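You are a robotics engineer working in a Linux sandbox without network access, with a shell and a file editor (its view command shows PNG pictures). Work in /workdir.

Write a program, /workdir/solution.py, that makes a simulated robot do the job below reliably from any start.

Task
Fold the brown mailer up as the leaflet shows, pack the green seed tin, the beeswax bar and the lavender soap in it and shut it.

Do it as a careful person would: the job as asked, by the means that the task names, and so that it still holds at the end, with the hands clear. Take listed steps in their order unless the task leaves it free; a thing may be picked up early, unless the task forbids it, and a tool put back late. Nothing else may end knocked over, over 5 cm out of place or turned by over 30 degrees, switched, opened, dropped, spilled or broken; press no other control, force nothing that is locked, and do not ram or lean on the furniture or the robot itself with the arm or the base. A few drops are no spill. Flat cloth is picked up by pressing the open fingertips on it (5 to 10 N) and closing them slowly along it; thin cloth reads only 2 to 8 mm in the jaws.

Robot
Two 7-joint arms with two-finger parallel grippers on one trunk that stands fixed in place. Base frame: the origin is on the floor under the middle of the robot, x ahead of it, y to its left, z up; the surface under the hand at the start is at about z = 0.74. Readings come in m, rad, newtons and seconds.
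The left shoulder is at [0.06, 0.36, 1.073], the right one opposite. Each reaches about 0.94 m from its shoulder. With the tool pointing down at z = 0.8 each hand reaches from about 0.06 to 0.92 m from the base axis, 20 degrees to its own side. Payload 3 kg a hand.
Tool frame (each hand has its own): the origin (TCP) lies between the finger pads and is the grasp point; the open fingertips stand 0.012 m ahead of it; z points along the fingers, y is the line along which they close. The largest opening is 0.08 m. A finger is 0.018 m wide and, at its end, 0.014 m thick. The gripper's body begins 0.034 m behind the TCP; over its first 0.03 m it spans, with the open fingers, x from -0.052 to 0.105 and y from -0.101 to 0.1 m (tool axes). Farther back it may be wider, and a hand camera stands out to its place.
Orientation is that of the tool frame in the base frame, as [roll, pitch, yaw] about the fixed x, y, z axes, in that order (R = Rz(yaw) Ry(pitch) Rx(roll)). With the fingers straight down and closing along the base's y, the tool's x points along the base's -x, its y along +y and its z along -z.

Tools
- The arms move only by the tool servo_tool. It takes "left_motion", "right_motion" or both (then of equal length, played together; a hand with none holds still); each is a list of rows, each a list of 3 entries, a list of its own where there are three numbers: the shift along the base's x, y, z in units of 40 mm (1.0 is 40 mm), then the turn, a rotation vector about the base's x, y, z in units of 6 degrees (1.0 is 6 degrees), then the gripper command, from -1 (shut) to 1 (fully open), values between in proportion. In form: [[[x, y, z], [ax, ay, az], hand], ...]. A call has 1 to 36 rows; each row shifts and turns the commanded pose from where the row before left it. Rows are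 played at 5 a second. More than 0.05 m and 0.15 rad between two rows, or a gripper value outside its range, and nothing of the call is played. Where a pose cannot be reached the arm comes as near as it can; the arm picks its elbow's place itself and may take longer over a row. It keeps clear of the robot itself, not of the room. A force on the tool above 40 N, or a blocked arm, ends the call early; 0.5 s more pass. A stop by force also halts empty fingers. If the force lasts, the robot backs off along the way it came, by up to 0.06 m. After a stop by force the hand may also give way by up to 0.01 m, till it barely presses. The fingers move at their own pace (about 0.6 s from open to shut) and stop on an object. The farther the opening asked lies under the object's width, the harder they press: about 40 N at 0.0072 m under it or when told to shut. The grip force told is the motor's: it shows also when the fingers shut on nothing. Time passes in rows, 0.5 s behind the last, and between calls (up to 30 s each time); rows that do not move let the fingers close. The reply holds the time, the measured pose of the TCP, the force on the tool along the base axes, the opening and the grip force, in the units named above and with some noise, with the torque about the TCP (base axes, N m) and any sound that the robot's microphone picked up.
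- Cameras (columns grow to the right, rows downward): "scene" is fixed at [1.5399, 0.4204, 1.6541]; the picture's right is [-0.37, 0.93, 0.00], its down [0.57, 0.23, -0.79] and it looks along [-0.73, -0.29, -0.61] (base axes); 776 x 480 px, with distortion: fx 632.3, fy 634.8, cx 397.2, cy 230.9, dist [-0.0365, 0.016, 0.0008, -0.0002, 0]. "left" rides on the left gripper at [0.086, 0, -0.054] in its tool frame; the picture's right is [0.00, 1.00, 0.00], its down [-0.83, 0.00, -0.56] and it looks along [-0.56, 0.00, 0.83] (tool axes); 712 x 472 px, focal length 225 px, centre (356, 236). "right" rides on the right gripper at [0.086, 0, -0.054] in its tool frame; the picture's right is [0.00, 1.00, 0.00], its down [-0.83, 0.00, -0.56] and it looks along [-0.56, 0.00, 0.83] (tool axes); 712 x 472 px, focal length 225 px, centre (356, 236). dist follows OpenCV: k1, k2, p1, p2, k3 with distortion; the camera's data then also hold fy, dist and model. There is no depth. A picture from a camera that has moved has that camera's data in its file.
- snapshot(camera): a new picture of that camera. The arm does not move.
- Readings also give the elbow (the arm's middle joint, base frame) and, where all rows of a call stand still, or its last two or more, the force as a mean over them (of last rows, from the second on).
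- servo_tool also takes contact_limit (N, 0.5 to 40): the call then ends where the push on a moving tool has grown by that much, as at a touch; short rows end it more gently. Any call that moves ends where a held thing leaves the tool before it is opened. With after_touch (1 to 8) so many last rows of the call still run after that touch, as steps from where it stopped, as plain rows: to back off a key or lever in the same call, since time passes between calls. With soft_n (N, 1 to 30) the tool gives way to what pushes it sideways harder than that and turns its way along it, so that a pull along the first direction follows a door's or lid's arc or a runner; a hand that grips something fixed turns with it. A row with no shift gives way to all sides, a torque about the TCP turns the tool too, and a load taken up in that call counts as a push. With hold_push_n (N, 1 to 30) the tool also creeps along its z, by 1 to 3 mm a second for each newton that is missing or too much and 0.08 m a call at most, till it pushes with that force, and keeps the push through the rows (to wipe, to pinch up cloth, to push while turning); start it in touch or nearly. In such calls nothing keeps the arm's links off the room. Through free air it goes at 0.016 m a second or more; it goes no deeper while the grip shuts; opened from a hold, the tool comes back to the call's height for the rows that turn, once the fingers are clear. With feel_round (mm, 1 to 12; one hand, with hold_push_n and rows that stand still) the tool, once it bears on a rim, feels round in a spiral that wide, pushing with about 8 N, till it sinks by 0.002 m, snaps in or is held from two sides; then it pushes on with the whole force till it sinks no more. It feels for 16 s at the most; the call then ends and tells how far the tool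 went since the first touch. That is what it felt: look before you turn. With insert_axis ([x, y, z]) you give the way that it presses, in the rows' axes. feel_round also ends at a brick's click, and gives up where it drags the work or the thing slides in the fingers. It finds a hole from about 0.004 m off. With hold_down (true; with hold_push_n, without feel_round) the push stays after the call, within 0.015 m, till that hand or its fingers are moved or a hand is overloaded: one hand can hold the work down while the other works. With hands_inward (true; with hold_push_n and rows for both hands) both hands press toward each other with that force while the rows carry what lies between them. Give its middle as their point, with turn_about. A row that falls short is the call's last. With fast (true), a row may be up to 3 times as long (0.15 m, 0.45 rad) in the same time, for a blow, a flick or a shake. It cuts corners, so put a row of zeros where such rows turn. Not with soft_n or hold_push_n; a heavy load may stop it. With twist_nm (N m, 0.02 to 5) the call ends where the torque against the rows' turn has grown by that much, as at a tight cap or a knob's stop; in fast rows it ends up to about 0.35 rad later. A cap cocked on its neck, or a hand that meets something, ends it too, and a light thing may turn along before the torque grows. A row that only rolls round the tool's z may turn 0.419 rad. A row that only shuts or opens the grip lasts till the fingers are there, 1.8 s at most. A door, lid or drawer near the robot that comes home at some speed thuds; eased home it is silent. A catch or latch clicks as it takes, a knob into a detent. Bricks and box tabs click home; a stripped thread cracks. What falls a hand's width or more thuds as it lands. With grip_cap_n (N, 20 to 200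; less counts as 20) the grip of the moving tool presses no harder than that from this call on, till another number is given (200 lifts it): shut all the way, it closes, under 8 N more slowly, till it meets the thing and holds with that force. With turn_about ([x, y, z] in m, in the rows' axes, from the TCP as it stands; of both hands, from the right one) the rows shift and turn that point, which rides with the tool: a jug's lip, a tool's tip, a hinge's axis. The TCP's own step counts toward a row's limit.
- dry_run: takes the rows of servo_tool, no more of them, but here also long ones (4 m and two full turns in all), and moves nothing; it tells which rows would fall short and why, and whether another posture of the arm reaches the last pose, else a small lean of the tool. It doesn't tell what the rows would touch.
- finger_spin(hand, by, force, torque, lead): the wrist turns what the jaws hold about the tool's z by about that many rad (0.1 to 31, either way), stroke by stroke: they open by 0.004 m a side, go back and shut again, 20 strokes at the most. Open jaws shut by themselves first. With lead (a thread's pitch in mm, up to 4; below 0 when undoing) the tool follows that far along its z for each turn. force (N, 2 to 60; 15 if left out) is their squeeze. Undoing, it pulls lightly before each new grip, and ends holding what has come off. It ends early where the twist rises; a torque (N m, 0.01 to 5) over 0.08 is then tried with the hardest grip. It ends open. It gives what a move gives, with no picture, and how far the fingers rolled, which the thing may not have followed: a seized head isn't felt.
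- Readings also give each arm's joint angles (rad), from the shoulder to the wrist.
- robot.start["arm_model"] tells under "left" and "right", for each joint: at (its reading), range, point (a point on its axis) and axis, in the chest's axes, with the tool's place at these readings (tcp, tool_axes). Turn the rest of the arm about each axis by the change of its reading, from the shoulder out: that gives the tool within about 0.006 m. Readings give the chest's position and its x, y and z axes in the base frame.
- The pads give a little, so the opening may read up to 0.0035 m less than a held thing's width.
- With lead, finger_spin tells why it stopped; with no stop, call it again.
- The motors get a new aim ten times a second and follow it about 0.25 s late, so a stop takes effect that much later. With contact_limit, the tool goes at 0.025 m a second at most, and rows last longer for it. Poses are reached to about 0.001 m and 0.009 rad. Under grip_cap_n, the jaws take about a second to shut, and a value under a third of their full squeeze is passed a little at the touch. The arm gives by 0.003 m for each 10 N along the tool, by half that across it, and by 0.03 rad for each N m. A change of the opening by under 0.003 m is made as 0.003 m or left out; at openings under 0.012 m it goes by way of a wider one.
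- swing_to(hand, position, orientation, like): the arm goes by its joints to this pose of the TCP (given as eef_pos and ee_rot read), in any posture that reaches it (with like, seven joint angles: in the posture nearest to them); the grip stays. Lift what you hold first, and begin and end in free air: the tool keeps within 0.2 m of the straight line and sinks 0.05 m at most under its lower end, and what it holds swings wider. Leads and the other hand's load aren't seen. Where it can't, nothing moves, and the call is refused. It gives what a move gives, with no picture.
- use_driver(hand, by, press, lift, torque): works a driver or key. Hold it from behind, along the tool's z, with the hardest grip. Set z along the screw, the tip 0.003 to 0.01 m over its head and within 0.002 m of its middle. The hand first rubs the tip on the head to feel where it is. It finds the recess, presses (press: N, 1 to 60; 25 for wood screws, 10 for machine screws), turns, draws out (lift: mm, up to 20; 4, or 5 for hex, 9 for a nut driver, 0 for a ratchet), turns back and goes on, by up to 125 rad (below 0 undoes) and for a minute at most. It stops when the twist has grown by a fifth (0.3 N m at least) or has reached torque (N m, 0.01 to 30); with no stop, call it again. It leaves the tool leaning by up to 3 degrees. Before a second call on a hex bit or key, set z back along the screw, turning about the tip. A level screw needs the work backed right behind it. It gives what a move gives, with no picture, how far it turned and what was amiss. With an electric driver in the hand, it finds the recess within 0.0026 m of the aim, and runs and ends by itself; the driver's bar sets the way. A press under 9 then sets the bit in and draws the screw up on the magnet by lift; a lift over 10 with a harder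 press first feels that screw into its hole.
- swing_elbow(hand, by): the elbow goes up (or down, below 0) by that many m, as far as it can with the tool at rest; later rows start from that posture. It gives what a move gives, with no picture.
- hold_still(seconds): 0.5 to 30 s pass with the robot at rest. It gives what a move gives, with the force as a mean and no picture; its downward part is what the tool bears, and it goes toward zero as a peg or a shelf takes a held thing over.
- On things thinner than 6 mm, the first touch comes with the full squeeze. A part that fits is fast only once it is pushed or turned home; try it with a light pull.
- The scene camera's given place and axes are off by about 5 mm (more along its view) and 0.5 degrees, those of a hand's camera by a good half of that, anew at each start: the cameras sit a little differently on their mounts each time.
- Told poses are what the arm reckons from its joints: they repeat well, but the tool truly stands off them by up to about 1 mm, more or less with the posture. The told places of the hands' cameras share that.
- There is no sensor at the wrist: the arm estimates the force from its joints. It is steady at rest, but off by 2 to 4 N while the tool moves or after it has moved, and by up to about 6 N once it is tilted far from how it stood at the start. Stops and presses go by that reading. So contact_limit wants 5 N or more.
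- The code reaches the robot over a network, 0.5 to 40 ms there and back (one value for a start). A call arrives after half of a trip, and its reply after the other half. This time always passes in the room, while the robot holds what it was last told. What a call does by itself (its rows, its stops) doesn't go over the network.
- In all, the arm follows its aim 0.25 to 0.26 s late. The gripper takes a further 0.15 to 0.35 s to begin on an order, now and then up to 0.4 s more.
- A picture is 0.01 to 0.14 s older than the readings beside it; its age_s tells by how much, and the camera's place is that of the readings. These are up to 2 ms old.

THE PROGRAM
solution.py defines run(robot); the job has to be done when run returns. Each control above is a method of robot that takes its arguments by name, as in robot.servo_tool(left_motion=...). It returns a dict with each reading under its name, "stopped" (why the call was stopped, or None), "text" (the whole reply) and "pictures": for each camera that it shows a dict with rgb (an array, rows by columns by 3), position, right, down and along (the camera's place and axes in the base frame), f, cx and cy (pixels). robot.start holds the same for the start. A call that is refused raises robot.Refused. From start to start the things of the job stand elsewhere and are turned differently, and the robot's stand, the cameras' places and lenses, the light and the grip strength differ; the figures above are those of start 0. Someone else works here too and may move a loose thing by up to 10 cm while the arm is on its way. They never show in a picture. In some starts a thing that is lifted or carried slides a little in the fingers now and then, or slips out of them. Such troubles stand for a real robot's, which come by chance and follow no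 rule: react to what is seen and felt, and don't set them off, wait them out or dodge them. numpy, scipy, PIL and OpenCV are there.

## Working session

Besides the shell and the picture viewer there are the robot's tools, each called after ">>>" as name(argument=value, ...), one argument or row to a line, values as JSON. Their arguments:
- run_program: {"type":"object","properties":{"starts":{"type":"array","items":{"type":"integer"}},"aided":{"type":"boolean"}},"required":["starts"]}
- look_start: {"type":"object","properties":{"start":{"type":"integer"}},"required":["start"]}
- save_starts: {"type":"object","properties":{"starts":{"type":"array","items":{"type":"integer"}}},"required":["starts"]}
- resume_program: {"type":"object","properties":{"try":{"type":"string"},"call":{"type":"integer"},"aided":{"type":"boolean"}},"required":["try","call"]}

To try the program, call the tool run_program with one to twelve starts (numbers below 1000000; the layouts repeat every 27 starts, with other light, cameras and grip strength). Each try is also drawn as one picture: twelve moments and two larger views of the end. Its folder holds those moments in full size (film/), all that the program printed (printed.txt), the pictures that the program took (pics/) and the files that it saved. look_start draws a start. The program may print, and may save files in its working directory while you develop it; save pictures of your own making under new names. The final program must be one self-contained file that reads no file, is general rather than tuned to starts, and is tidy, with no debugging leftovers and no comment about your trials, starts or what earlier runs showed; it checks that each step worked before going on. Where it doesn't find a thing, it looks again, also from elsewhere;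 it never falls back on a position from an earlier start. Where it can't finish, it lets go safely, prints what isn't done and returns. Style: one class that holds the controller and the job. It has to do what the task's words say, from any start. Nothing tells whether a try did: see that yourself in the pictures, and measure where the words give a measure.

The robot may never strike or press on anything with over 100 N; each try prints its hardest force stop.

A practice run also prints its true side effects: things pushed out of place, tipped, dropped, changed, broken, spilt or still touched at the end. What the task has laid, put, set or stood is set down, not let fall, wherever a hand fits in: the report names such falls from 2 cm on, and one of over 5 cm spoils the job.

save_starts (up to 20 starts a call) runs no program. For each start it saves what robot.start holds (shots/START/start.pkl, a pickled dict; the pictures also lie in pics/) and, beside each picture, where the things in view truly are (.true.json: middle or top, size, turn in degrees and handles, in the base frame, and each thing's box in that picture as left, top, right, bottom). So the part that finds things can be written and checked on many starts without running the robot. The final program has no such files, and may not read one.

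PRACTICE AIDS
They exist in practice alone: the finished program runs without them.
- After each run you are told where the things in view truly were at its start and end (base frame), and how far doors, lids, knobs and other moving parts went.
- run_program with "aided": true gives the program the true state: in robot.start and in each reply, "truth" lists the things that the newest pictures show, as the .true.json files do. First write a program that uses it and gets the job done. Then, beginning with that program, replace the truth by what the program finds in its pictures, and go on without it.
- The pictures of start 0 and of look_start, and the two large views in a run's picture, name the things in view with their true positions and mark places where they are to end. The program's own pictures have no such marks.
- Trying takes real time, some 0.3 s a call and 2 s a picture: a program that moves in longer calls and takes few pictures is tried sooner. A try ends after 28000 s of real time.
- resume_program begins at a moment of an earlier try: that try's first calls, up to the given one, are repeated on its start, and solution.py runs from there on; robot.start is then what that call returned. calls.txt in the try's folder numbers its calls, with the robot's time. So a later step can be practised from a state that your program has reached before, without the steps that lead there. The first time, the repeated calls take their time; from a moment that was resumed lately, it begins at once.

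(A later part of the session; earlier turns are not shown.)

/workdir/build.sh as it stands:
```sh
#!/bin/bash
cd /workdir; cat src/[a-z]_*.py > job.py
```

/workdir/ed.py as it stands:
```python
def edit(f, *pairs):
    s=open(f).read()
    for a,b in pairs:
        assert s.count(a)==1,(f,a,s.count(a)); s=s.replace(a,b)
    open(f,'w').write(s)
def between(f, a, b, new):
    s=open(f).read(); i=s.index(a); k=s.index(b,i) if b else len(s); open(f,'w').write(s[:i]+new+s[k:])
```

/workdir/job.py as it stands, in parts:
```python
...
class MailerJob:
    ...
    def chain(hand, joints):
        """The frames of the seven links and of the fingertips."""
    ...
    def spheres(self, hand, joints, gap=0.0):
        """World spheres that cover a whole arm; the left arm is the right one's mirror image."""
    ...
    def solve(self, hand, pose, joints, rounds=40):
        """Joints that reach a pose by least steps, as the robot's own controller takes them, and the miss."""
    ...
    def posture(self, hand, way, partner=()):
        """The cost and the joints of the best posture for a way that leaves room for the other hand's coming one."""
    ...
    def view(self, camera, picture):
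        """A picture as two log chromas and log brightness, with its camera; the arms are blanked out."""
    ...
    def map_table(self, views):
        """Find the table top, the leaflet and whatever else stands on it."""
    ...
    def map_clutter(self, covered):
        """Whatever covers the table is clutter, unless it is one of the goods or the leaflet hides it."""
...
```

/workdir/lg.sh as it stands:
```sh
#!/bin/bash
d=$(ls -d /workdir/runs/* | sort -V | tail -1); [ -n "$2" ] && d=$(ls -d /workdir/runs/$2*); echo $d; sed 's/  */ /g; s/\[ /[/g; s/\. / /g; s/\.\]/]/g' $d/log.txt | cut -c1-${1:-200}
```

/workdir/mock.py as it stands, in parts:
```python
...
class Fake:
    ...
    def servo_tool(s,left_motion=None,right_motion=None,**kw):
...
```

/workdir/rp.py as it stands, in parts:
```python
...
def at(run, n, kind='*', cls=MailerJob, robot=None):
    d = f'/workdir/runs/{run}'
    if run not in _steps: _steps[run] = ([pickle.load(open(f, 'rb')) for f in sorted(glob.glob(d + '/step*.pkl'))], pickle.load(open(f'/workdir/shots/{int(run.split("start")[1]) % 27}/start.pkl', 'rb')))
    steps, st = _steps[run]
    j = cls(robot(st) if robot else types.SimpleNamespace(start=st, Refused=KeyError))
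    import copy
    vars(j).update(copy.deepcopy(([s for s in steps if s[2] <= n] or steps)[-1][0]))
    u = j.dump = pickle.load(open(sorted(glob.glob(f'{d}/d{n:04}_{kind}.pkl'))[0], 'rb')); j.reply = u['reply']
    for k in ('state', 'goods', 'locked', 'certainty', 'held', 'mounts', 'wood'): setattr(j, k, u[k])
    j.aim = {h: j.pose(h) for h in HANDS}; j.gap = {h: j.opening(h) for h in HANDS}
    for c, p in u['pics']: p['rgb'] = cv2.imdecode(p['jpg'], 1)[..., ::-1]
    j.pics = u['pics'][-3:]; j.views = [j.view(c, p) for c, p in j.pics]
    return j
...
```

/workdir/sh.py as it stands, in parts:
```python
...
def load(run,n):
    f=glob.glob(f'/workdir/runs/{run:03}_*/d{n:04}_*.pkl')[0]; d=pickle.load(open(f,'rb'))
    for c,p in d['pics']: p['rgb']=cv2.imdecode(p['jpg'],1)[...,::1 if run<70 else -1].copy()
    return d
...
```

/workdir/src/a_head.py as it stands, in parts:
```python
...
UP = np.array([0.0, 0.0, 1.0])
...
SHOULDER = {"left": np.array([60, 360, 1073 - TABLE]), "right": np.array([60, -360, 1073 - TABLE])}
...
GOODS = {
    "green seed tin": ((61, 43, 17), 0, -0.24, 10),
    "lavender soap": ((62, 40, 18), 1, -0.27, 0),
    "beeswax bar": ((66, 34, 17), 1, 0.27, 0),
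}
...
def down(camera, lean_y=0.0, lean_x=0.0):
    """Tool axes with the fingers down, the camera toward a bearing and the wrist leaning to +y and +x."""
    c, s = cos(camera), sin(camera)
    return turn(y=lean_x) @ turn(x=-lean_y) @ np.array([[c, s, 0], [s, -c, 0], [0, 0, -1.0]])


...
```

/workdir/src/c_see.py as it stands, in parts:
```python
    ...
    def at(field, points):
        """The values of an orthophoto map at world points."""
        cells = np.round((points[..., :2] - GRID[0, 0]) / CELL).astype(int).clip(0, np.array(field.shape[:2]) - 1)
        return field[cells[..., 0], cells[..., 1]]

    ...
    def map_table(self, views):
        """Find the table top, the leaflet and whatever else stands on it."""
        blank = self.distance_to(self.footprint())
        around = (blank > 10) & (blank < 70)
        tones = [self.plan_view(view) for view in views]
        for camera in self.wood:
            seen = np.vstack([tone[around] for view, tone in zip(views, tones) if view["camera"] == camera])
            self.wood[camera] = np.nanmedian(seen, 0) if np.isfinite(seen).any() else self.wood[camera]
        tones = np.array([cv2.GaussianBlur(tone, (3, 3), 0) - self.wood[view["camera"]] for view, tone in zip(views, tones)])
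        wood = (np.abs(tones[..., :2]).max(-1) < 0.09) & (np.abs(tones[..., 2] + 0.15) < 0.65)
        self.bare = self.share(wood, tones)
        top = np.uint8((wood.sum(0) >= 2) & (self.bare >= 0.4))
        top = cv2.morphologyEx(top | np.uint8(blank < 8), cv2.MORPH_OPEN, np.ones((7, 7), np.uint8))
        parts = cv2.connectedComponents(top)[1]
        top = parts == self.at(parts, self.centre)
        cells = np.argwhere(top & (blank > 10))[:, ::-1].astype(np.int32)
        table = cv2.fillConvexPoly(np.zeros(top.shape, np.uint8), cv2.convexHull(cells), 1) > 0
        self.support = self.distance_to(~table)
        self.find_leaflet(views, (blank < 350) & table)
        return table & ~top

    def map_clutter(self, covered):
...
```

```bash
cd /workdir && cat t1.py; cat t3.py | head -40; ls runs | tail -20; ls runs/*/survey.pkl
```

```text
from ov import *
import time, job
def survey(j, run):
    S = pickle.load(open(glob.glob(f'runs/{run:03}_*/survey.pkl')[0], 'rb')); vs = []
    for c, p, r in S['views']: j.reply = r; vs.append(j.view(c, p))
    return S, vs
if __name__ == '__main__':
  for run in (62, 68):
    j = job_at(run, 2); S, vs = survey(j, run); j.state = S['state'].copy(); print('start err', (j.state - S['true'])[:3])
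    t = time.time(); j.calibrate(vs); print(time.time() - t, (j.state - S['true'])[:3].round(2).tolist())
    for c, m in j.mounts.items(): print(c, m.round(2).tolist())
  cv2.imwrite('pics/o.png', np.vstack([np.hstack([crop(j, v, S['views'][i + k][1]['rgb'], [(j.state, (255, 0, 0))]) for k, v in enumerate(vs[i:i + 3])]) for i in (3, 6)]))
"""t3.py run[,run] : fit_good on the dumped looks"""
from t2 import *
for run in map(int, sys.argv[1].split(',')):
    j = prepared(run)
    for f in sorted(glob.glob(f'runs/{run:03}_*/d*_good.pkl') + glob.glob(f'runs/{run:03}_*/d*_packed.pkl')):
        n = int(f.split('/d')[-1][:4]); d = load(run, n); j.state = d['true']; j.wood = d['wood']; j.packed = d['packed']
        d['pics'] = [p for p in d['pics'] if p[0] == d['hand']][-1:]; vs = views_of(j, d); o = ''
        for name in [d['name']] if 'name' in d else d['packed']:
            t = d['T'][name]; c = np.array([t['centre'][0] * 1000, t['centre'][1] * 1000, 3.0 * (name in j.packed)])
            for off in ((0, 0, 0), (5, -5, 0)):
                g = j.fit_good(name, vs, c + off, t['yaw'] + 2 * off[0])
                o += f" | {name[:5]} " + (f"{(g[0] - c)[:2] @ turn(z=t['yaw'])[:2, :2]} {g[1] - t['yaw']:.1f}" if g else "NONE")
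        print(n, f"z{j.pose(d['hand'])[0][2]:.0f}", o)
062_start14
063_start14
064_start14
065_start14
066_start14
067_start14
068_start14
069_start14
070_start11
070_start12
070_start24
070_start25
070_start4
070_start6
071_start11
071_start14
071_start24
071_start25
071_start4
071_start6
runs/062_start14/survey.pkl
runs/068_start14/survey.pkl
runs/070_start11/survey.pkl
runs/070_start12/survey.pkl
runs/070_start24/survey.pkl
runs/070_start25/survey.pkl
runs/070_start4/survey.pkl
runs/070_start6/survey.pkl
runs/071_start11/survey.pkl
runs/071_start14/survey.pkl
runs/071_start24/survey.pkl
runs/071_start25/survey.pkl
runs/071_start4/survey.pkl
runs/071_start6/survey.pkl
```

View /workdir/runs/071_start11/pics/010_scene.png

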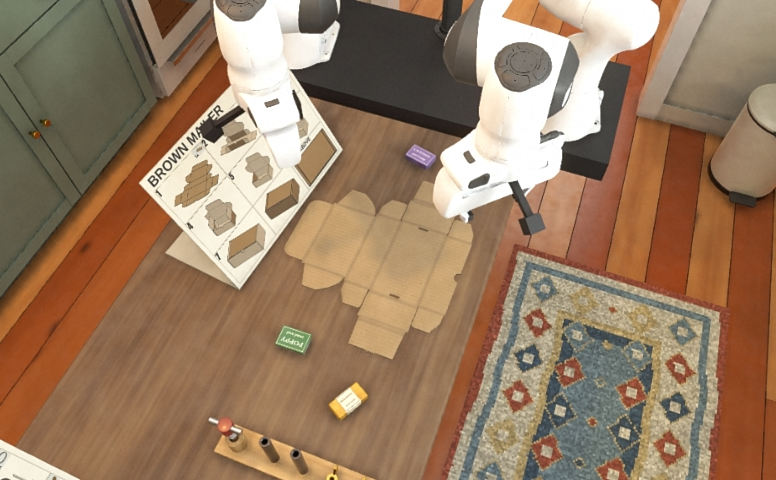

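```bash
cd /workdir && cat t4.py; ./build.sh; cat > t7.py <<'E'
"""t7.py run... : table maps of recorded surveys"""
from rp import *
def survey(run):
    S = pickle.load(open(f'runs/{run}/survey.pkl', 'rb')); st = pickle.load(open(f'shots/{int(run.split("start")[1]) % 27}/start.pkl', 'rb'))
    j = MailerJob(types.SimpleNamespace(start=st, Refused=KeyError)); vs = []
    for c, p, r in S['views']: j.reply = r; vs.append(j.view(c, p))
    j.state = S['true'].copy(); return j, vs, S
if __name__ == '__main__':
    ims = []
    for run in sys.argv[1:]:
        j, vs, S = survey(run); cov = j.map_table(vs); raw = cov.copy()
        j.goods = {n: (np.array([*S['T'][n]['centre'][:2], 0]) * 1000, S['T'][n]['yaw']) for n in GOODS if n in S['T']}
        j.map_clutter(cov)
        im = np.uint8(np.dstack([j.bare * 255] * 3)); im[j.clutter == 0] = (0, 0, 255)
        cv2.drawContours(im, cv2.findContours(np.uint8(j.support > 0), cv2.RETR_EXTERNAL, cv2.CHAIN_APPROX_NONE)[0], -1, (0, 255, 0), 1)
        im = np.ascontiguousarray(im[::-1, ::-1]); cv2.putText(im, run, (3, 12), 0, 0.45, (255, 255, 0)); ims.append(im)
    while len(ims) % 3: ims.append(ims[0] * 0)
    cv2.imwrite('pics/o.png', np.vstack([np.hstack(ims[i:i + 3]) for i in range(0, len(ims), 3)]))
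E
python3 t7.py 068_start14 070_start11 070_start12 070_start24 070_start25 070_start4 070_start6 071_start11 071_start14
```

```text
from t2 import *
ims=[]
for run,n in ((69,481),(69,505),(69,507),(69,531),(68,31),(69,545)):
    j = prepared(run); d = load(run, n); j.state = d['true']; j.wood = d['wood']; j.packed = d['packed']
    d['pics'] = [p for p in d['pics'] if p[0] == d['hand']][-1:]; v = views_of(j, d)[0]; name=d.get('name','green seed tin'); t=d['T'][name]
    c = np.array([t['centre'][0] * 1000, t['centre'][1] * 1000, 3.0 * (name in j.packed)])
    corners = np.array(list(itertools.product((-0.5, 0.5), (-0.5, 0.5), (0, 1)))) * GOODS[name][0]
    px=j.project(v,corners@turn(z=t['yaw']).T+c); im=d['pics'][0][1]['rgb'][...,::-1].copy(); m=j.coloured(v['tone']-j.wood[v['camera']],name)
    b=im.copy(); b[m]=(0,0,255); b[np.isnan(v['tone'][...,0])]//=3
    for p in px: cv2.circle(im,np.int32(p),2,(0,255,255),-1)
    x,y=np.int32(px.mean(0)); ims.append(np.vstack([cv2.resize(a[y-90:y+90,x-90:x+90],(240*1,240),interpolation=cv2.INTER_CUBIC) for a in (im,b)])); print(t)
cv2.imwrite('pics/o.png',np.hstack(ims))
```

View /workdir/pics/o.png

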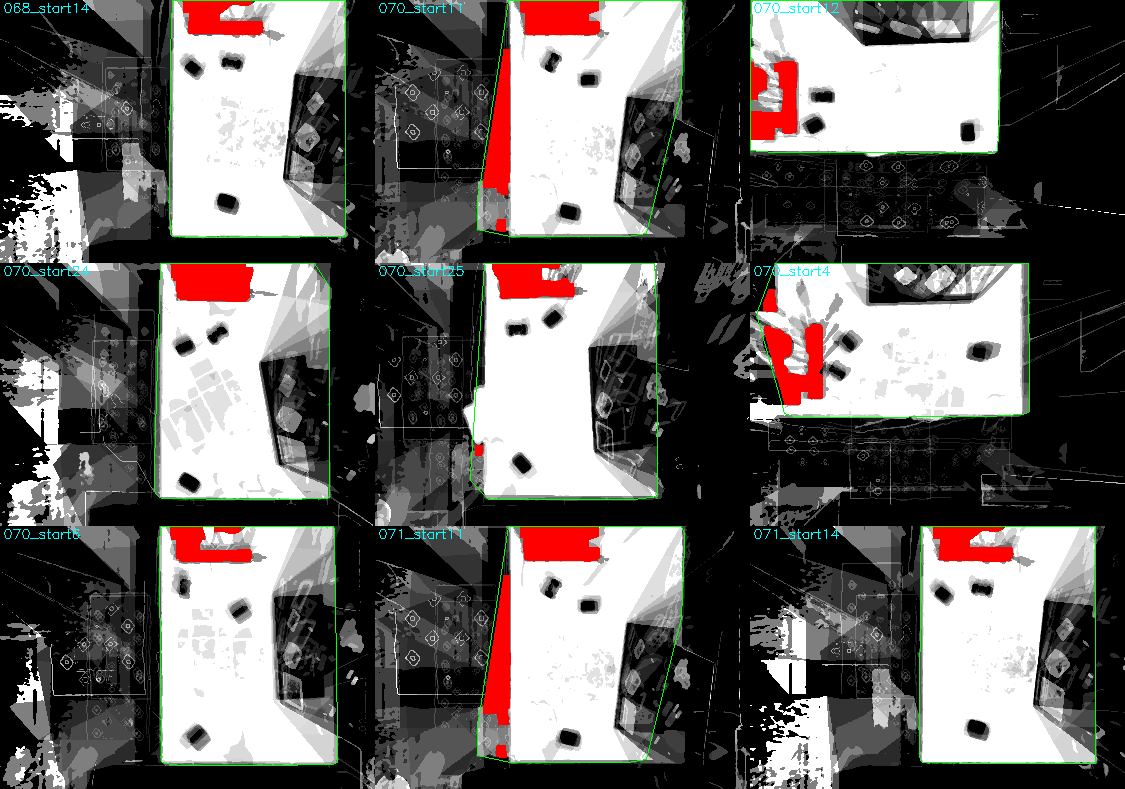

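```bash
cd /workdir && python3 - <<'E'
from ed import *
between('src/c_see.py','        top = np.uint8((wood.sum(0) >= 2)','        table = cv2.fillConvexPoly','''        top = cv2.morphologyEx(np.uint8((wood.sum(0) >= 2) & (self.bare > 0.7) | (blank < 8)), cv2.MORPH_OPEN, np.ones((7, 7), np.uint8))
        parts = cv2.connectedComponents(top)[1]
        top = (parts == self.at(parts, self.centre)) & (blank > 10)
        broad = np.outer(*[counts > 0.2 * counts.max() for counts in (top.sum(1), top.sum(0))])
        cells = np.argwhere(top & broad)[:, ::-1].astype(np.int32)
''')
edit('src/c_see.py',("        return table & ~top\n","        return table & (self.bare < 0.4) & (blank > 8)\n"))
E
./build.sh; python3 t7.py 068_start14 070_start11 070_start12 070_start24 070_start25 070_start4 070_start6 071_start25 071_start4
```

```text
(no output)
```

View /workdir/pics/o.png

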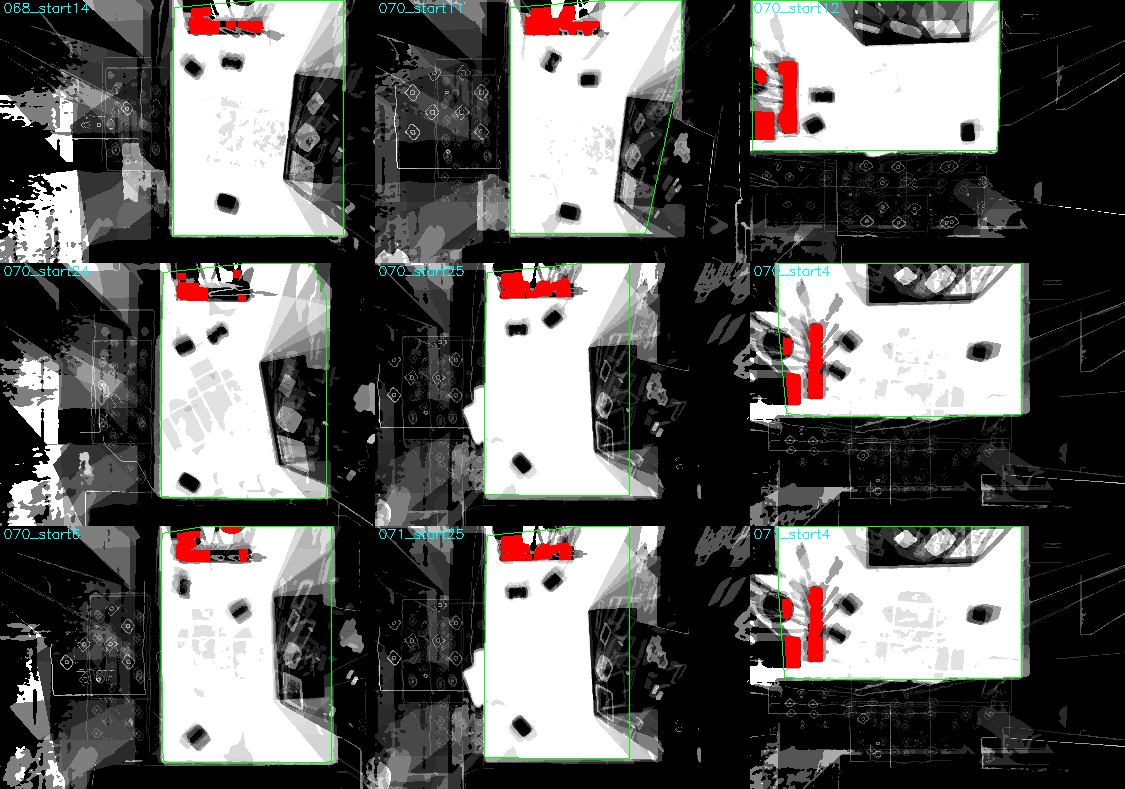

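```bash
cd /workdir && python3 - <<'E'
from ed import *
between('src/c_see.py','        top = cv2.morphologyEx(np.uint8((wood.sum(0) >= 2)','        top = (parts ==','''        clear, top = (cv2.morphologyEx(np.uint8((wood.sum(0) >= 2) & (self.bare > least) | (blank < 8)), cv2.MORPH_OPEN, np.ones((7, 7), np.uint8))
                      for least in (0.4, 0.7))
        parts = cv2.connectedComponents(top)[1]
''')
edit('src/c_see.py',("        return table & (self.bare < 0.4) & (blank > 8)\n","        return table & (clear == 0)\n"))
E
./build.sh; python3 t7.py 068_start14 070_start11 070_start12 070_start24 070_start25 070_start4 070_start6 071_start25 071_start4; ./lg.sh 230 071_start6 | sed -n 1,60p
```

```text
/workdir/runs/071_start6
== step 0 finding the things at call 0
 1 1s survey:1653 l [460.3 257.8 330.1] e[-1 0.3 0.1] F[-1.5 0.4 0.3] g80.2 | r [482.3 -220.1 329.8] e[-0.7 0.4 -0.2] F[0.8 -0.4 0.7] g80.2 x=602 y=33 yaw=-178 
 5 5s look_from:877<survey:1663 l [180.5 -163.2 329.8] e[0.7 -0.5 -0.2] F[-0.2 -0.5 0.8] g80.2 | r [199.5 216.3 329.9] e[-0.2 -0.5 -0.1] F[0.1 -0.8 -0.2] g80.2 
 9 8s look_from:877<survey:1663 l [-59.4 -150.2 330.1] e[0.5 -0.1 0.1] F[1.3 0.5 0.1] g80.2 | r [-40 229.1 330.9] e[0 -0.3 0.9] F[-0.2 0.7 -0.1] g80.2 
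 CALIB [-0.3 5.4 -0.2 0.4 -0.4 -0.1] [-1.3 -4.6 0.6 0 0.1 0.3] [3.1 -2.9 0.8 -0.1 -0.3 0.4] err [-1.1 0 0.4] scores [109.8 100.6 107.6 109.7 96.1 100.5 95.4 100 97 ]
 12 SEEK green seed tin [804.7 -102 0 ] 124 ERR [-0.3 2 0 ] 0 t0
 12 SEEK lavender soap [314.7 64.8 0 ] 132 ERR [-1.3 -1.2 0 ] 0 t0
 12 SEEK beeswax bar [906.3 119.3 0 ] 174 ERR [-1.7 1.3 0 ] 1 t0
 PLAN (array([560 , 33.2, 0 ]), np.int64(0)) from [601.1 33.2 -177.7] leaflet (array([664., -246., 0]), -178) err [-2.4 0.5 -873 ]
-- finding the things: x=602 y=33 yaw=-178 est [601.1 33.2 -177.7 0 0 0 0 0 0 0 0 0 0 0 0 0 0 0 0 ]
== ok finding the things tries 1 real 29s
== step 1 making room at call 12
 13 18s travel:495<park:523<pick:966 r [96.8 379.7 315 ] e F[-0.4 -0.1 1.2] g80.2 
 14 20s travel:495<pick:967<clear_table:1007 l [285.6 -43.2 76.4] e F[0.6 0.2 1.2] g80.2 
 15 21s travel:504<pick:967<clear_table:1007 l [284.4 -43.8 76.2] e[-0.5 -0.6 -0.2] F[1 0.7 1 ] g61.9 
 16 GOOD lavender soap [316.2 65.3 0 ] 132 moved 1.6 ERR [0.2 -0.7 0 ] 0 t0
 17 23s pick:970<clear_table:1007 l [283.3 -43.6 30 ] e[-0.1 0.1 -0.4] F[1.3 0.1 0.8] g61.9 
 18 GOOD lavender soap [316.7 65.2 0 ] 132 moved 0.6 ERR [0.7 -0.8 0 ] -0 t0
 19 24s pick:971<clear_table:1007 l [281.9 -43.6 6.5] e[-1 -0.1 0.1] F[1 -0 0.8] g61.9 
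 20 GOOD lavender soap [317.1 65 0 ] 132 moved 0.4 ERR [1.1 -1 0 ] -0 t0
 21 26s grip:425<pick:973<clear_table:1007 l [281.8 -43.8 6.6] e[-1.1 -0.3 0.2] F[0.2 -0.4 0.4] g39.5 
 22 27s pick:974<clear_table:1007 l [281.7 -43.6 18 ] e[-1.2 -0.1 -0.4] F[1.5 -0.5 -0.6] g39.5 
 23 30s clear_table:1015 l [281.9 -43.7 42.6] e[-0.6 -0.4 0.2] F[1.7 -1 -1.1] g39.5 
 24 31s travel:493<clear_table:1016 l [281.8 -44 150.2] e[-0.8 -0.7 0.2] F[0.8 0.4 0 ] g39.5 
 25 34s travel:495<clear_table:1016 l [282.4 -43.4 42.2] e F[2.1 0.1 -1.2] g39.5 
 26 38s clear_table:1017 l [309.1 -105.7 16.2] e[-0 -0.3 -0.2] F[1.2 -0.2 0.1] g39.5 
 27 39s set_down:994<clear_table:1018 l [308.9 -105.9 6.1] e[-0.2 -0.5 2.1] F[1.4 -1.3 5.1] g39.5 STOP stopped in row 4 (left hand): the force on the tool changed by as much as was asked; the commanded pose now li
 28 40s grip:425<set_down:995<clear_table:1018 l [308.9 -105.9 6.1] e[0 0 0] F[1.3 0.3 1.3] g55.5 
 29 42s set_down:996<clear_table:1018 l [309.4 -105.6 65.8] e[0.5 0.4 -0.3] F[1.9 1 0.4] g55.5 
 30 GOOD lavender soap [288.8 127.6 0 ] 72 moved 2.0 ERR [-0.2 -1.4 0 ] 0 t0
 31 43s travel:493<park:523<pick:966 l [308.8 -106.1 72 ] e[-0.1 -0.2 -378 ] F[1.1 0.3 0.2] g55.5 
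TROUBLE RuntimeError('the left hand fell short') move:409<go:413<travel:493<park:523<pick:966<clear_table:1007
-- making room: x=602 y=33 yaw=-178 est [601.1 33.2 -177.7 0 0 0 0 0 0 0 0 0 0 0 0 0 0 0 0 ]
 34 LOOK look:873<recover:1684 9s [233, 232, -1] moved [-0 0.4 -0.1] ERR [-1.1 0.4 0.3] 
 35 56s travel:495<park:523<recover:1685 l [72.8 -203.4 450.2] e F[0.9 1.1 0.3] g55.5 
 36 57s travel:504<park:523<recover:1685 l [74 -202.3 315.1] e[0.8 0.8 0.1] F[1.5 -0.1 1.3] g55.5 
 37 59s travel:495<park:523<recover:1685 r [88.1 197.8 315.1] e F[0.5 1 -0.3] g80.2 
 40 LOOK look:873<recover:1686 7s [298, -32] moved [-0 -0.3 0.1] riw=-4 ERR [-1.1 0.1 0.4] riw=-4
 41 68s travel:495<park:523<pick:966 l [67.4 -318.9 315.3] e F[1.6 0.5 1.1] g55.5 
 42 71s travel:495<pick:967<clear_table:1007 r [-198.4 144.3 78.2] e F[-0.3 0.4 -0.1] g80.2 
 43 73s travel:504<pick:967<clear_table:1007 r [-198.8 145 77.2] e[-0.3 0.3 -0.3] F[0.2 0.7 -0.1] g65.0 
 44 GOOD green seed tin [805.8 -103 0 ] 125 moved 1.6 ERR [0.8 1 0 ] 1 t0
 45 74s pick:970<clear_table:1007 r [-199.8 145.4 31.4] e[-0.3 -0.4 -0.1] F[-0.2 1.5 0.8] g65.0 
 46 GOOD green seed tin [805.8 -103 0 ] 125 moved 0.2 ERR [0.8 1 0 ] 1 t0
 47 76s pick:971<clear_table:1007 r [-199.8 146 6.8] e[-0.3 0.3 -0.7] F[-0.5 1.1 0.4] g65.0 
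 48 GOOD green seed tin [806 -103.1 0 ] 125 moved 0.5 ERR [1 0.9 0 ] 1 t0
 49 78s grip:425<pick:973<clear_table:1007 r [-199.8 145.9 7 ] e[-0.3 0.2 -0.5] F[-0.7 1.1 0.4] g42.6 
 50 78s pick:974<clear_table:1007 r [-199.9 146 19.2] e[-0.4 0.3 -0.3] F[-1.2 1.3 0.3] g42.6 
 51 85s clear_table:1017 r [240.2 154.4 17.1] e[-0 -0.3 -0.4] F[-0.1 0 0.5] g42.6 
 52 86s set_down:994<clear_table:1018 r [240.3 154.4 6.7] e[0.1 -0.3 1.6] F[-0.1 0 -0.1] g42.6 STOP stopped in row 4 (right hand): the force on the tool changed by as much as was asked; the commanded pose now l
 53 87s grip:425<set_down:995<clear_table:1018 r [240.4 154.4 6.7] e[0.1 -0 0 ] F[0 0 0.4] g58.5 
 54 89s set_down:996<clear_table:1018 r [240.2 154.9 67.4] e[-0.1 0.5 0.7] F[-0.8 -0.1 0.2] g58.5 
 55 GOOD green seed tin [368.9 -129 0 ] 65 moved 1.4 ERR [0.9 -0 0 ] -0 t0
 56 92s travel:495<park:523<pick:966 r [96.7 379.7 315.5] e F[-0.2 -0.8 -0.7] g58.5 
 57 95s travel:495<pick:967<clear_table:1007 l [-303.2 -74.1 79.2] e F[-0.7 -2.2 1.2] g55.5 
 58 96s travel:504<pick:967<clear_table:1007 l [-302.2 -74.6 78.9] e[0.6 -0.4 -0.5] F[-0.6 -2 2.1] g55.5 
 59 GOOD beeswax bar [909.8 117.5 0 ] 173 moved 4.5 ERR [1.8 -0.5 0 ] -0 t0
 60 98s pick:970<clear_table:1007 l [-305.5 -72.9 33.6] e[0.8 -0.7 0.1] F[0.1 -1.6 3 ] g55.5 
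 61 GOOD beeswax bar [909.9 117.8 0 ] 173 moved 0.6 ERR [1.9 -0.2 0 ] 0 t0
```

View /workdir/pics/o.png

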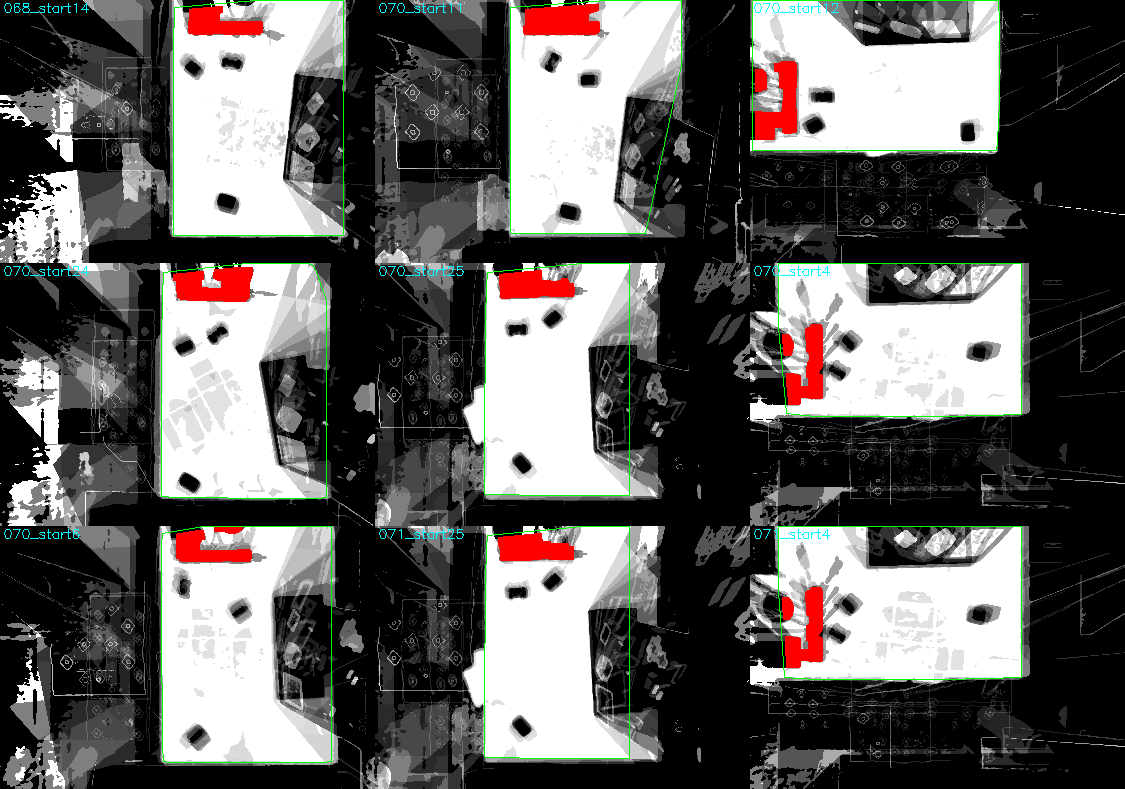

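```bash
cd /workdir && sed -n 28,36p runs/071_start6/calls.txt | cut -c1-400; cat > solution.py <<'E'
import numpy as np
def run(robot):
    rows=[[[0,0,0.95],[0,0,0],0.39]]*10
    o=robot.dry_run(left_motion=rows); print(o['text'])
    o=robot.servo_tool(left_motion=rows); print(o['text'], o['stopped'], [k for k in o])
    o=robot.dry_run(left_motion=[[[0,0,0.1],[0,0,0],0.39]]); print(o['text'])
    o=robot.servo_tool(left_motion=[[[0,0,0.1],[0,0,0],0.39]]); print(o['text'])
E
```

```text
28 40.1 s servo_tool
29 42.1 s servo_tool
30 42.1 s snapshot
31 43.3 s servo_tool
32 43.3 s snapshot
33 43.4 s snapshot
34 43.4 s snapshot
35 55.8 s swing_to
36 57.1 s servo_tool
```

>>> resume_program(
  try="071_start6",
  call=30,
  aided=true,
)

```text
start 6: the program ran to its end; ended at 44 s after 4 calls; force stops 0; side effects: none; picture: runs/072_start6/film.png
truly, at the start (base frame, m): brown mailer middle [0.602, 0.033, 0.741], turned -178.0 degrees; green seed tin middle [0.805, -0.104, 0.748], turned -56.0 degrees; brown mailer inside top [0.602, 0.029, 0.743], turned -178.0 degrees; beeswax bar middle [0.908, 0.118, 0.748], turned -7.0 degrees; lavender soap middle [0.316, 0.066, 0.749], turned -48.0 degrees; brown mailer right lid wing middle [0.505, -0.13, 0.741], turned to 0.0 degrees (shut 90.0, open 0.0); brown mailer right front ear middle [0.487, 0.108, 0.741], turned to -0.0 degrees (shut 90.0, open 0.0); mailer leaflet middle [0.665, -0.342, 0.873], turned -178.0 degrees; brown mailer tuck flap middle [0.611, -0.201, 0.741], turned to -0.0 degrees (shut 90.0, open 0.0); brown mailer lid middle [0.608, -0.126, 0.741], turned to -0.0 degrees (shut 90.0, open 0.0); brown mailer front wall middle [0.599, 0.113, 0.741], turned to 0.0 degrees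 (shut 90.0, open 0.0); brown mailer right back ear middle [0.493, -0.05, 0.741], turned to 0.0 degrees (shut 90.0, open 0.0); brown mailer right outer wall middle [0.48, 0.029, 0.741], turned to -0.0 degrees (shut 90.0, open 0.0); brown mailer right wall top middle [0.448, 0.028, 0.741], turned to -0.0 degrees (shut 90.0, open 0.0); brown mailer right inner wall middle [0.416, 0.027, 0.741], turned to -0.0 degrees (shut 90.0, open 0.0); brown mailer back wall middle [0.605, -0.048, 0.741], turned to -0.0 degrees (shut 90.0, open 0.0)
truly, at the end (base frame, m): brown mailer middle [0.602, 0.033, 0.741], turned -178.0 degrees; green seed tin middle [0.805, -0.104, 0.748], turned -56.0 degrees; brown mailer inside top [0.602, 0.029, 0.743], turned -178.0 degrees; beeswax bar middle [0.908, 0.118, 0.748], turned -7.0 degrees; lavender soap middle [0.289, 0.129, 0.749], turned -108.0 degrees; brown mailer right inner wall middle [0.416, 0.027, 0.741], turned to -0.0 degrees (shut 90.0, open 0.0); brown mailer right wall top middle [0.448, 0.028, 0.741], turned to -0.0 degrees (shut 90.0, open 0.0); brown mailer right front ear middle [0.487, 0.108, 0.741], turned to -0.0 degrees (shut 90.0, open 0.0); brown mailer right outer wall middle [0.48, 0.029, 0.741], turned to -0.0 degrees (shut 90.0, open 0.0); brown mailer right back ear middle [0.493, -0.05, 0.741], turned to 0.0 degrees (shut 90.0, open 0.0); mailer leaflet middle [0.665, -0.342, 0.873], turned -178.0 degrees; brown mailer front wall middle [0.599, 0.113, 0.741], turned to 0.0 degrees (shut 90.0, open 0.0); brown mailer right lid wing middle [0.505, -0.13, 0.741], turned to 0.0 degrees (shut 90.0, open 0.0); brown mailer tuck flap middle [0.611, -0.201, 0.741], turned to -0.0 degrees (shut 90.0, open 0.0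); brown mailer back wall middle [0.605, -0.048, 0.741], turned to -0.0 degrees (shut 90.0, open 0.0); brown mailer lid middle [0.608, -0.126, 0.741], turned to -0.0 degrees (shut 90.0, open 0.0)
truly, parts that move: brown mailer right lid wing turns from 90 (shut) to 0 (open) degrees: 0 at the start, 0 to 0 on the way, 0 at the end; brown mailer right front ear turns from 90 (shut) to 0 (open) degrees: -0 at the start, -0 to -0 on the way, -0 at the end; brown mailer tuck flap turns from 90 (shut) to 0 (open) degrees: -0 at the start, -0 to -0 on the way, -0 at the end; brown mailer lid turns from 90 (shut) to 0 (open) degrees: -0 at the start, -0 to -0 on the way, -0 at the end; brown mailer front wall turns from 90 (shut) to 0 (open) degrees: 0 at the start, 0 to 0 on the way, 0 at the end; brown mailer right back ear turns from 90 (shut) to 0 (open) degrees: 0 at the start, 0 to 0 on the way, 0 at the end; brown mailer right outer wall turns from 90 (shut) to 0 (open) degrees: -0 at the start, -0 to -0 on the way, -0 at the end; brown mailer right wall top turns from 90 (shut) to 0 (open) degrees: -0 at the start, -0 to -0 on the way, -0 at the end
left hand would fall short: row 1, 2, 3, 4, 5, 6, 7, 8, 9, 10 (row 1: the arm would meet the robot's body; short by 0.032 m and 0.0 rad; another posture of the arm reaches the last pose)
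clock: 42.9
left_eef_pos: [0.2875, 0.1265, 0.8242]
left_ee_rot: [-3.142, 0.0, -1.885]
left_wrist_force: [-0.3, 0.1, -0.1]
left_torque: [0.04, 0.09, 0.0]
left_finger_gap: 0.0555
left_grip_force: 0.1
left_joint angles: [-0.984, 0.789, 1.44, 2.819, -1.381, 0.798, -3.325]
left_elbow: [0.256, 0.508, 1.2883]
left hand out of reach, approached as far as the arm can: row 1 (row 1: the arm would meet the robot's body; short by 0.032 m and 0.0 rad)
right_eef_pos: [0.52, -0.3541, 1.067]
right_ee_rot: [3.028, 0.297, -1.932]
right_wrist_force: [-0.3, -1.5, -0.1]
right_torque: [0.28, -0.1, 0.06]
right_finger_gap: 0.0802
right_grip_force: 0.0
right_joint angles: [-0.068, -0.237, -0.026, 2.351, 0.351, 1.086, -1.494]
right_elbow: [0.0661, -0.3631, 1.4]
left joints allow a turn about the tool's z of: [0.349, 0.0]
chest position: [0.0001, -0.0001, 1.073]
chest axes: [[1.0, 0.0, 0.0], [0.0, 1.0, 0.0], [0.0, 0.0, 1.0]] None ['stopped', 'text', 'clock', 'left_eef_pos', 'left_ee_rot', 'left_wrist_force', 'left_torque', 'left_finger_gap', 'left_grip_force', 'left_joint angles', 'left_elbow', 'left hand out of reach, approached as far as the arm can', 'right_eef_pos', 'right_ee_rot', 'right_wrist_force', 'right_torque', 'right_finger_gap', 'right_grip_force', 'right_joint angles', 'right_elbow', "left joints allow a turn about the tool's z of", 'chest position', 'chest axes', 'truth', 'pictures']
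every row is in reach
clock: 43.9
left_eef_pos: [0.2879, 0.1266, 0.8285]
left_ee_rot: [-3.142, 0.0, -1.885]
left_wrist_force: [-0.3, -0.1, -0.4]
left_torque: [0.23, 0.04, 0.1]
left_finger_gap: 0.0555
left_grip_force: 0.1
left_joint angles: [-1.018, 0.916, 1.461, 2.817, -1.428, 0.922, -3.313]
left_elbow: [0.264, 0.535, 1.258]
right_eef_pos: [0.5201, -0.354, 1.067]
right_ee_rot: [3.028, 0.297, -1.932]
right_wrist_force: [0.2, -1.0, -0.1]
right_torque: [0.28, -0.04, 0.01]
right_finger_gap: 0.0802
right_grip_force: 0.1
right_joint angles: [-0.068, -0.237, -0.026, 2.351, 0.351, 1.086, -1.494]
right_elbow: [0.0662, -0.3621, 1.4001]
left joints allow a turn about the tool's z of: [0.349, -0.524]
chest position: [0.0001, -0.0, 1.073]
chest axes: [[1.0, 0.0, 0.0], [0.0, 1.0, -0.0001], [0.0, 0.0001, 1.0]]
```

```bash
cd /workdir && cat > x1.py <<'E'
from rp import *
nm=['upper']*4+['elbow']*3+['fore']*3+['bar']*4+['bulge']+['w6']*2+['body']*14+['finger']*6+['cam']*2+['box']*3+['wrist']*4
j=at('071_start6',30,'good'); print(j.limits*100)
def show(h,q):
    b=j.spheres(h,q,55); d=np.linalg.norm(b[:,:3]-SHOULDER[h],axis=1)-b[:,3]; c=np.hypot(*(b[:,:2]-SHOULDER[h][:2]).T)-b[:,3]
    k=7+d[7:].argmin(); k2=10+c[10:].argmin(); print(q*100,j.chain(h,q)[7,:3,3],'shoulder',nm[k],round(d[k]),'column',nm[k2],round(c[k2]),b[k2,2].round())
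for q in ([-0.96,0.79,1.41,2.81,-1.41,0.79,-3.31],[-0.984, 0.789, 1.44, 2.819, -1.381, 0.798, -3.325],[-1.018, 0.916, 1.461, 2.817, -1.428, 0.922, -3.313]): show('left',np.array(q))
q=np.array([-0.984, 0.789, 1.44, 2.819, -1.381, 0.798, -3.325]); F=j.chain('left',q)[7]
for z in (20,40,80): show('left',j.solve('left',(F[:3,3]+z*UP,F[:3,:3]),q)[0])
for r in (400,350,320,300,280):
    p=(SHOULDER['left']*(1,1,0)+(r*.7,-r*.7,60),down(-90)); c,q=j.posture('left',[p]); print(r,round(c),end=' '); show('left',q)
E
python3 x1.py; ./lg.sh 200 071_start25 | sed -n 14,75p
```

```text
[[-286.2 -172.8 -286.2   10.5 -286.2  -57.6 -364.8]
 [ 286.2  172.8  286.2  303.7  286.2  312.4  207.7]]
[ -96.   79.  141.  281. -141.   79. -331.] [289.6 125.3  66.9] shoulder bar 152 column bar 147 391.0
[ -98.4   78.9  144.   281.9 -138.1   79.8 -332.5] [287.3 126.1  71.8] shoulder bar 150 column bar 143 396.0
[-101.8   91.6  146.1  281.7 -142.8   92.2 -331.3] [287.7 126.8  75.5] shoulder bar 150 column bar 146 386.0
[-106.8   79.4  155.2  283.7 -130.2   83.2 -337.1] [287.3 126.1  91.8] shoulder bar 147 column bar 134 412.0
[-114.6   80.1  166.3  285.1 -121.9   86.5 -341.7] [287.3 126.1 111.8] shoulder bar 146 column bar 124 461.0
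[-129.1   81.4  188.3  286.4 -104.3   92.7 -351. ] [287.  126.1 152. ] shoulder bar 150 column bar 102 491.0
400 14 [ -37.1   36.2   98.2  266.5  -85.8   40.  -331.5] [340.   80.1  60. ] shoulder bar 212 column bar 183 464.0
350 18 [ -91.8   94.2  136.9  274.3 -147.2   92.1 -298.7] [305. 115.  60.] shoulder bar 170 column bar 167 370.0
320 25 [-101.    92.   139.5  282.9 -150.2   90.3 -297.7] [284. 136.  60.] shoulder bar 146 column bar 145 342.0
300 42 [-107.8   90.7  141.3  288.6 -152.4   89.3 -297.5] [270.  150.1  60. ] shoulder bar 129 column bar 129 342.0
280 72 [-115.2   89.6  143.3  294.4 -154.9   88.5 -297.7] [256.  164.3  60. ] shoulder bar 113 column bar 112 343.0
 13 18s travel:495<park:523<pick:966 r [-279.2 -515.5 315.1] e F[-1.8 0.7 1.4] g80.0 
 14 24s travel:495<pick:967<clear_table:1007 l [-217.9 117.4 77.3] e F[-0.8 -1.1 0.5] g80.0 
 15 25s travel:504<pick:967<clear_table:1007 l [-217.9 117.4 77.3] e[0.3 0.2 -0.2] F[-0.8 -1 0.4] g62.0 
 16 GOOD lavender soap [343.6 260.5 0 ] 41 moved 0.9 ERR [-0.4 -0.5 0 ] 0 t0
 17 26s pick:970<clear_table:1007 l [-218.8 116.4 32.3] e[-0.3 -0.2 0.8] F[-0.3 -0.2 0.6] g62.0 
 18 GOOD lavender soap [342.9 260.5 0 ] 41 moved 0.8 ERR [-1.1 -0.5 0 ] 0 t0
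 19 28s pick:971<clear_table:1007 l [-219.1 116.1 7.4] e[0.2 -0.6 -0.1] F[-0.6 -0.9 -0.6] g62.0 
 20 GOOD lavender soap [343.1 259.3 0 ] 41 moved 1.2 ERR [-0.9 -1.7 0 ] 0 t0
 21 30s grip:425<pick:973<clear_table:1007 l [-219.3 116 7.9] e[-0 -0.8 0.4] F[-0.9 -0.7 -1.2] g39.5 
 22 31s pick:974<clear_table:1007 l [-219.2 116.6 19 ] e[0 -0.1 -0.5] F[-0.4 -0.6 -0.6] g39.5 
 23 35s clear_table:1017 l [-297.3 24.1 17.5] e[0.3 -0.6 -0 ] F[-1.3 0.4 -0.6] g39.5 
 24 36s set_down:994<clear_table:1018 l [-296.7 23.9 7.7] e[0.9 -0.8 2.6] F[-2 0.1 0 ] g39.5 STOP stopped in row 4 (left hand): the force on the tool changed by as much as was asked; the commanded pos
 25 38s grip:425<set_down:995<clear_table:1018 l [-296.7 23.9 7.7] e[0 0 0] F[-1.8 -0 0 ] g55.4 
 26 39s set_down:996<clear_table:1018 l [-297.8 24.2 68.2] e[-1 0.3 0.5] F[-0.3 -0.2 -0.9] g55.4 
 27 GOOD lavender soap [305.3 146.1 0 ] 41 moved 1.4 ERR [-0.7 0.1 0 ] 0 t0
 28 45s travel:495<pick:967<clear_table:1007 l [283.8 -64.1 77.9] e F[-0.1 -1.5 -0.4] g55.4 
 29 46s travel:504<pick:967<clear_table:1007 l [283.7 -63.1 77.7] e[0.3 0.5 0.2] F[-0.1 -1.4 -0.1] g79.4 
 30 GOOD beeswax bar [875.3 277.5 0 ] 93 moved 1.1 ERR [0.3 -0.5 0 ] 0 t0
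 31 48s pick:970<clear_table:1007 l [283.8 -63.4 31.7] e[-0.5 0.5 0.2] F[-0.2 -1.5 0 ] g79.4 
 32 GOOD beeswax bar [875.5 277.4 0 ] 93 moved 0.3 ERR [0.5 -0.6 0 ] 0 t0
 33 49s pick:971<clear_table:1007 l [283.7 -63.4 7.5] e[-0.7 0.7 -0 ] F[-0.1 -1.4 -0.3] g79.4 
 34 GOOD beeswax bar [876 277.6 0 ] 93 moved 0.6 ERR [1 -0.4 0 ] -0 t0
 35 51s grip:425<pick:973<clear_table:1007 l [283.8 -63.5 7.5] e[-0.7 0.6 -0 ] F[-0.1 -1.3 -0.4] g65.4 
 36 52s pick:974<clear_table:1007 l [283.2 -63.2 18.5] e[-1.2 0.9 -1 ] F[-1 -1 -0.3] g65.4 
 37 54s clear_table:1015 l [284 -63.8 43.8] e[-0.9 0.4 0.3] F[0.2 -0.7 -2.2] g65.4 
 38 56s travel:495<clear_table:1016 l [284.6 -64.3 43.2] e F[0 -0.8 -1.9] g65.4 
 39 62s clear_table:1017 l [-338.3 -51.5 18 ] e[0.5 0.5 0.5] F[0.1 -1.6 0.5] g65.4 
 40 64s set_down:994<clear_table:1018 l [-338.2 -52 7.3] e[0.6 -0 2.2] F[0.5 -0.2 1.1] g65.4 STOP stopped in row 4 (left hand): the force on the tool changed by as much as was asked; the commanded pos
 41 65s grip:425<set_down:995<clear_table:1018 l [-338.2 -52 7.3] e[0 0 0] F[0.8 -0.4 0.6] g80.0 
 42 66s set_down:996<clear_table:1018 l [-337.5 -51.5 66.7] e[0.7 0.5 -0.6] F[0.2 -1.1 -1.7] g80.0 
 43 GOOD beeswax bar [294.7 56.6 0 ] 124 moved 3.6 ERR [0.7 0.6 0 ] 0 t0
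 44 69s travel:493<pick:967<clear_table:1007 l [-338.2 -51.6 349.7] e[0 0.4 -0.3] F[1.7 -2 -1.4] g80.0 
 45 72s travel:495<pick:967<clear_table:1007 l [265.3 -192.9 349.8] e F[-0.5 -2.3 -0.8] g80.0 
 46 74s travel:504<pick:967<clear_table:1007 l [265.6 -193.3 80.7] e[0 -0.1 1.3] F[-0.4 -0.7 -1 ] g71.0 
 47 GOOD green seed tin [916.7 139.2 0 ] 133 moved 2.4 ERR [-0.3 -0.8 0 ] 0 t0
 48 76s pick:970<clear_table:1007 l [266.1 -194.9 34 ] e[-0.3 0.4 0.6] F[-0 -1.9 -1 ] g71.0 
 49 GOOD green seed tin [917 139.5 0 ] 133 moved 0.6 ERR [-0 -0.5 0 ] 0 t0
 50 77s pick:971<clear_table:1007 l [266.5 -194.8 9.7] e[-0.3 0.2 0.3] F[0.2 -1.6 -1.2] g71.0 
 51 GOOD green seed tin [916.9 139.2 0 ] 132 moved 0.6 ERR [-0.1 -0.8 0 ] -1 t0
 52 79s grip:425<pick:973<clear_table:1007 l [266.5 -194.9 9.8] e[-0.4 0.1 0.4] F[0.2 -1.7 -1 ] g42.5 
 53 80s pick:974<clear_table:1007 l [266.7 -194.8 21.8] e[-0.2 0.3 0.4] F[0 -0.8 -2.1] g42.5 
 54 86s clear_table:1015 l [266.4 -195.3 45.6] e[-0.4 -0 0.2] F[-0.7 -1.5 -3.3] g42.5 
 55 88s travel:493<clear_table:1016 l [266.7 -195.4 261.2] e[-0.1 -0.1 1.2] F[0.7 -1.2 -2.6] g42.5 
56 REFUSED swing_to it found no way there; nothing moved travel:495<clear_table:1016
 57 90s travel:495<travel:509<clear_table:1016 r [-419.7 -599.1 400 ] e F[-0.7 -0.2 1.2] g80.0 
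58 REFUSED swing_to it found no way there; nothing moved travel:495<travel:510<clear_table:1016
59 REFUSED swing_to it found no way there; nothing moved travel:495<travel:510<clear_table:1016
60 REFUSED swing_to it found no way there; nothing moved travel:495<travel:510<clear_table:1016
TROUBLE RuntimeError('no free way for the left hand') travel:508<travel:510<clear_table:1016
-- making room: x=589 y=232 yaw=22 est [588.8 232.1 21.7 0 0 0 0 0 0 0 0 0 0 0 0 0 0 0 0 ]
 61 98s set_down:994<recover:1677 l [266.8 -195.1 116.5] e[-0 0.2 109.5] F[-0.1 -0.5 -0.6] g42.5 
 62 104s set_down:994<recover:1677 l [266.9 -195.4 9.7] e[0.1 -0.1 2.7] F[1.2 -1.5 -0.3] g42.5 STOP stopped in row 28 (left hand): the force on the tool changed by as much as was asked; the commanded 
 63 105s grip:425<set_down:995<recover:1677 l [266.9 -195.4 9.7] e[0 0 0] F[1 -1.4 -0.4] g58.6 
 64 106s set_down:996<recover:1677 l [267.1 -195.2 68.7] e[0.2 0.2 -1 ] F[0.7 -1 -1.7] g58.6 
 67 LOOK look:873<recover:1684 6s [90, 95] moved [-29.3 128.7 -21.5] fw=31 bw=-10 lid=-12 tf=-23 rfe=5 rbe=-21 row=7 rwt=-9 riw=-4 rlw=-19 lbe=-10 low=-5 lwt=-4 liw=-18 llw=-20 ERR [-29.7 128.5 -21.7]
 68 116s travel:495<park:523<recover:1685 l [-59.5 200.2 315.1] e F[0.3 -0.2 -1.8] g58.6 
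 69 119s travel:495<park:523<recover:1685 r [-60.4 -200.5 315.4] e F[-1.9 -0.6 1.5] g80.0 
 72 LOOK look:873<recover:1686 20s [47, 69, 69, 154, 129] moved [63 115.9 -36.9] fw=129 bw=-15 lid=-18 tf=140 rfe=-19 rbe=134 row=86 rwt=137 riw=19 rlw=61 lfe=-11 lbe=153 low=-4 lwt=-28 liw=-28 llw=-1
 75 SEEK green seed tin [921 140.4 0 ] 146 ERR [-2 0.4 0 ] -0 t0
 76 138s travel:495<park:523<pick:966 r [412.4 -723 315.2] e F[0.3 -1.2 0.9] g80.0 
 77 141s travel:495<pick:967<clear_table:1007 l [428.3 -90.5 79.8] e F[1.6 1.3 -1.2] g58.6 
 78 142s travel:504<pick:967<clear_table:1007 l [427 -90.8 78.7] e[-0.6 -0.1 -0.7] F[1.4 0.6 -3 ] g70.6 
```

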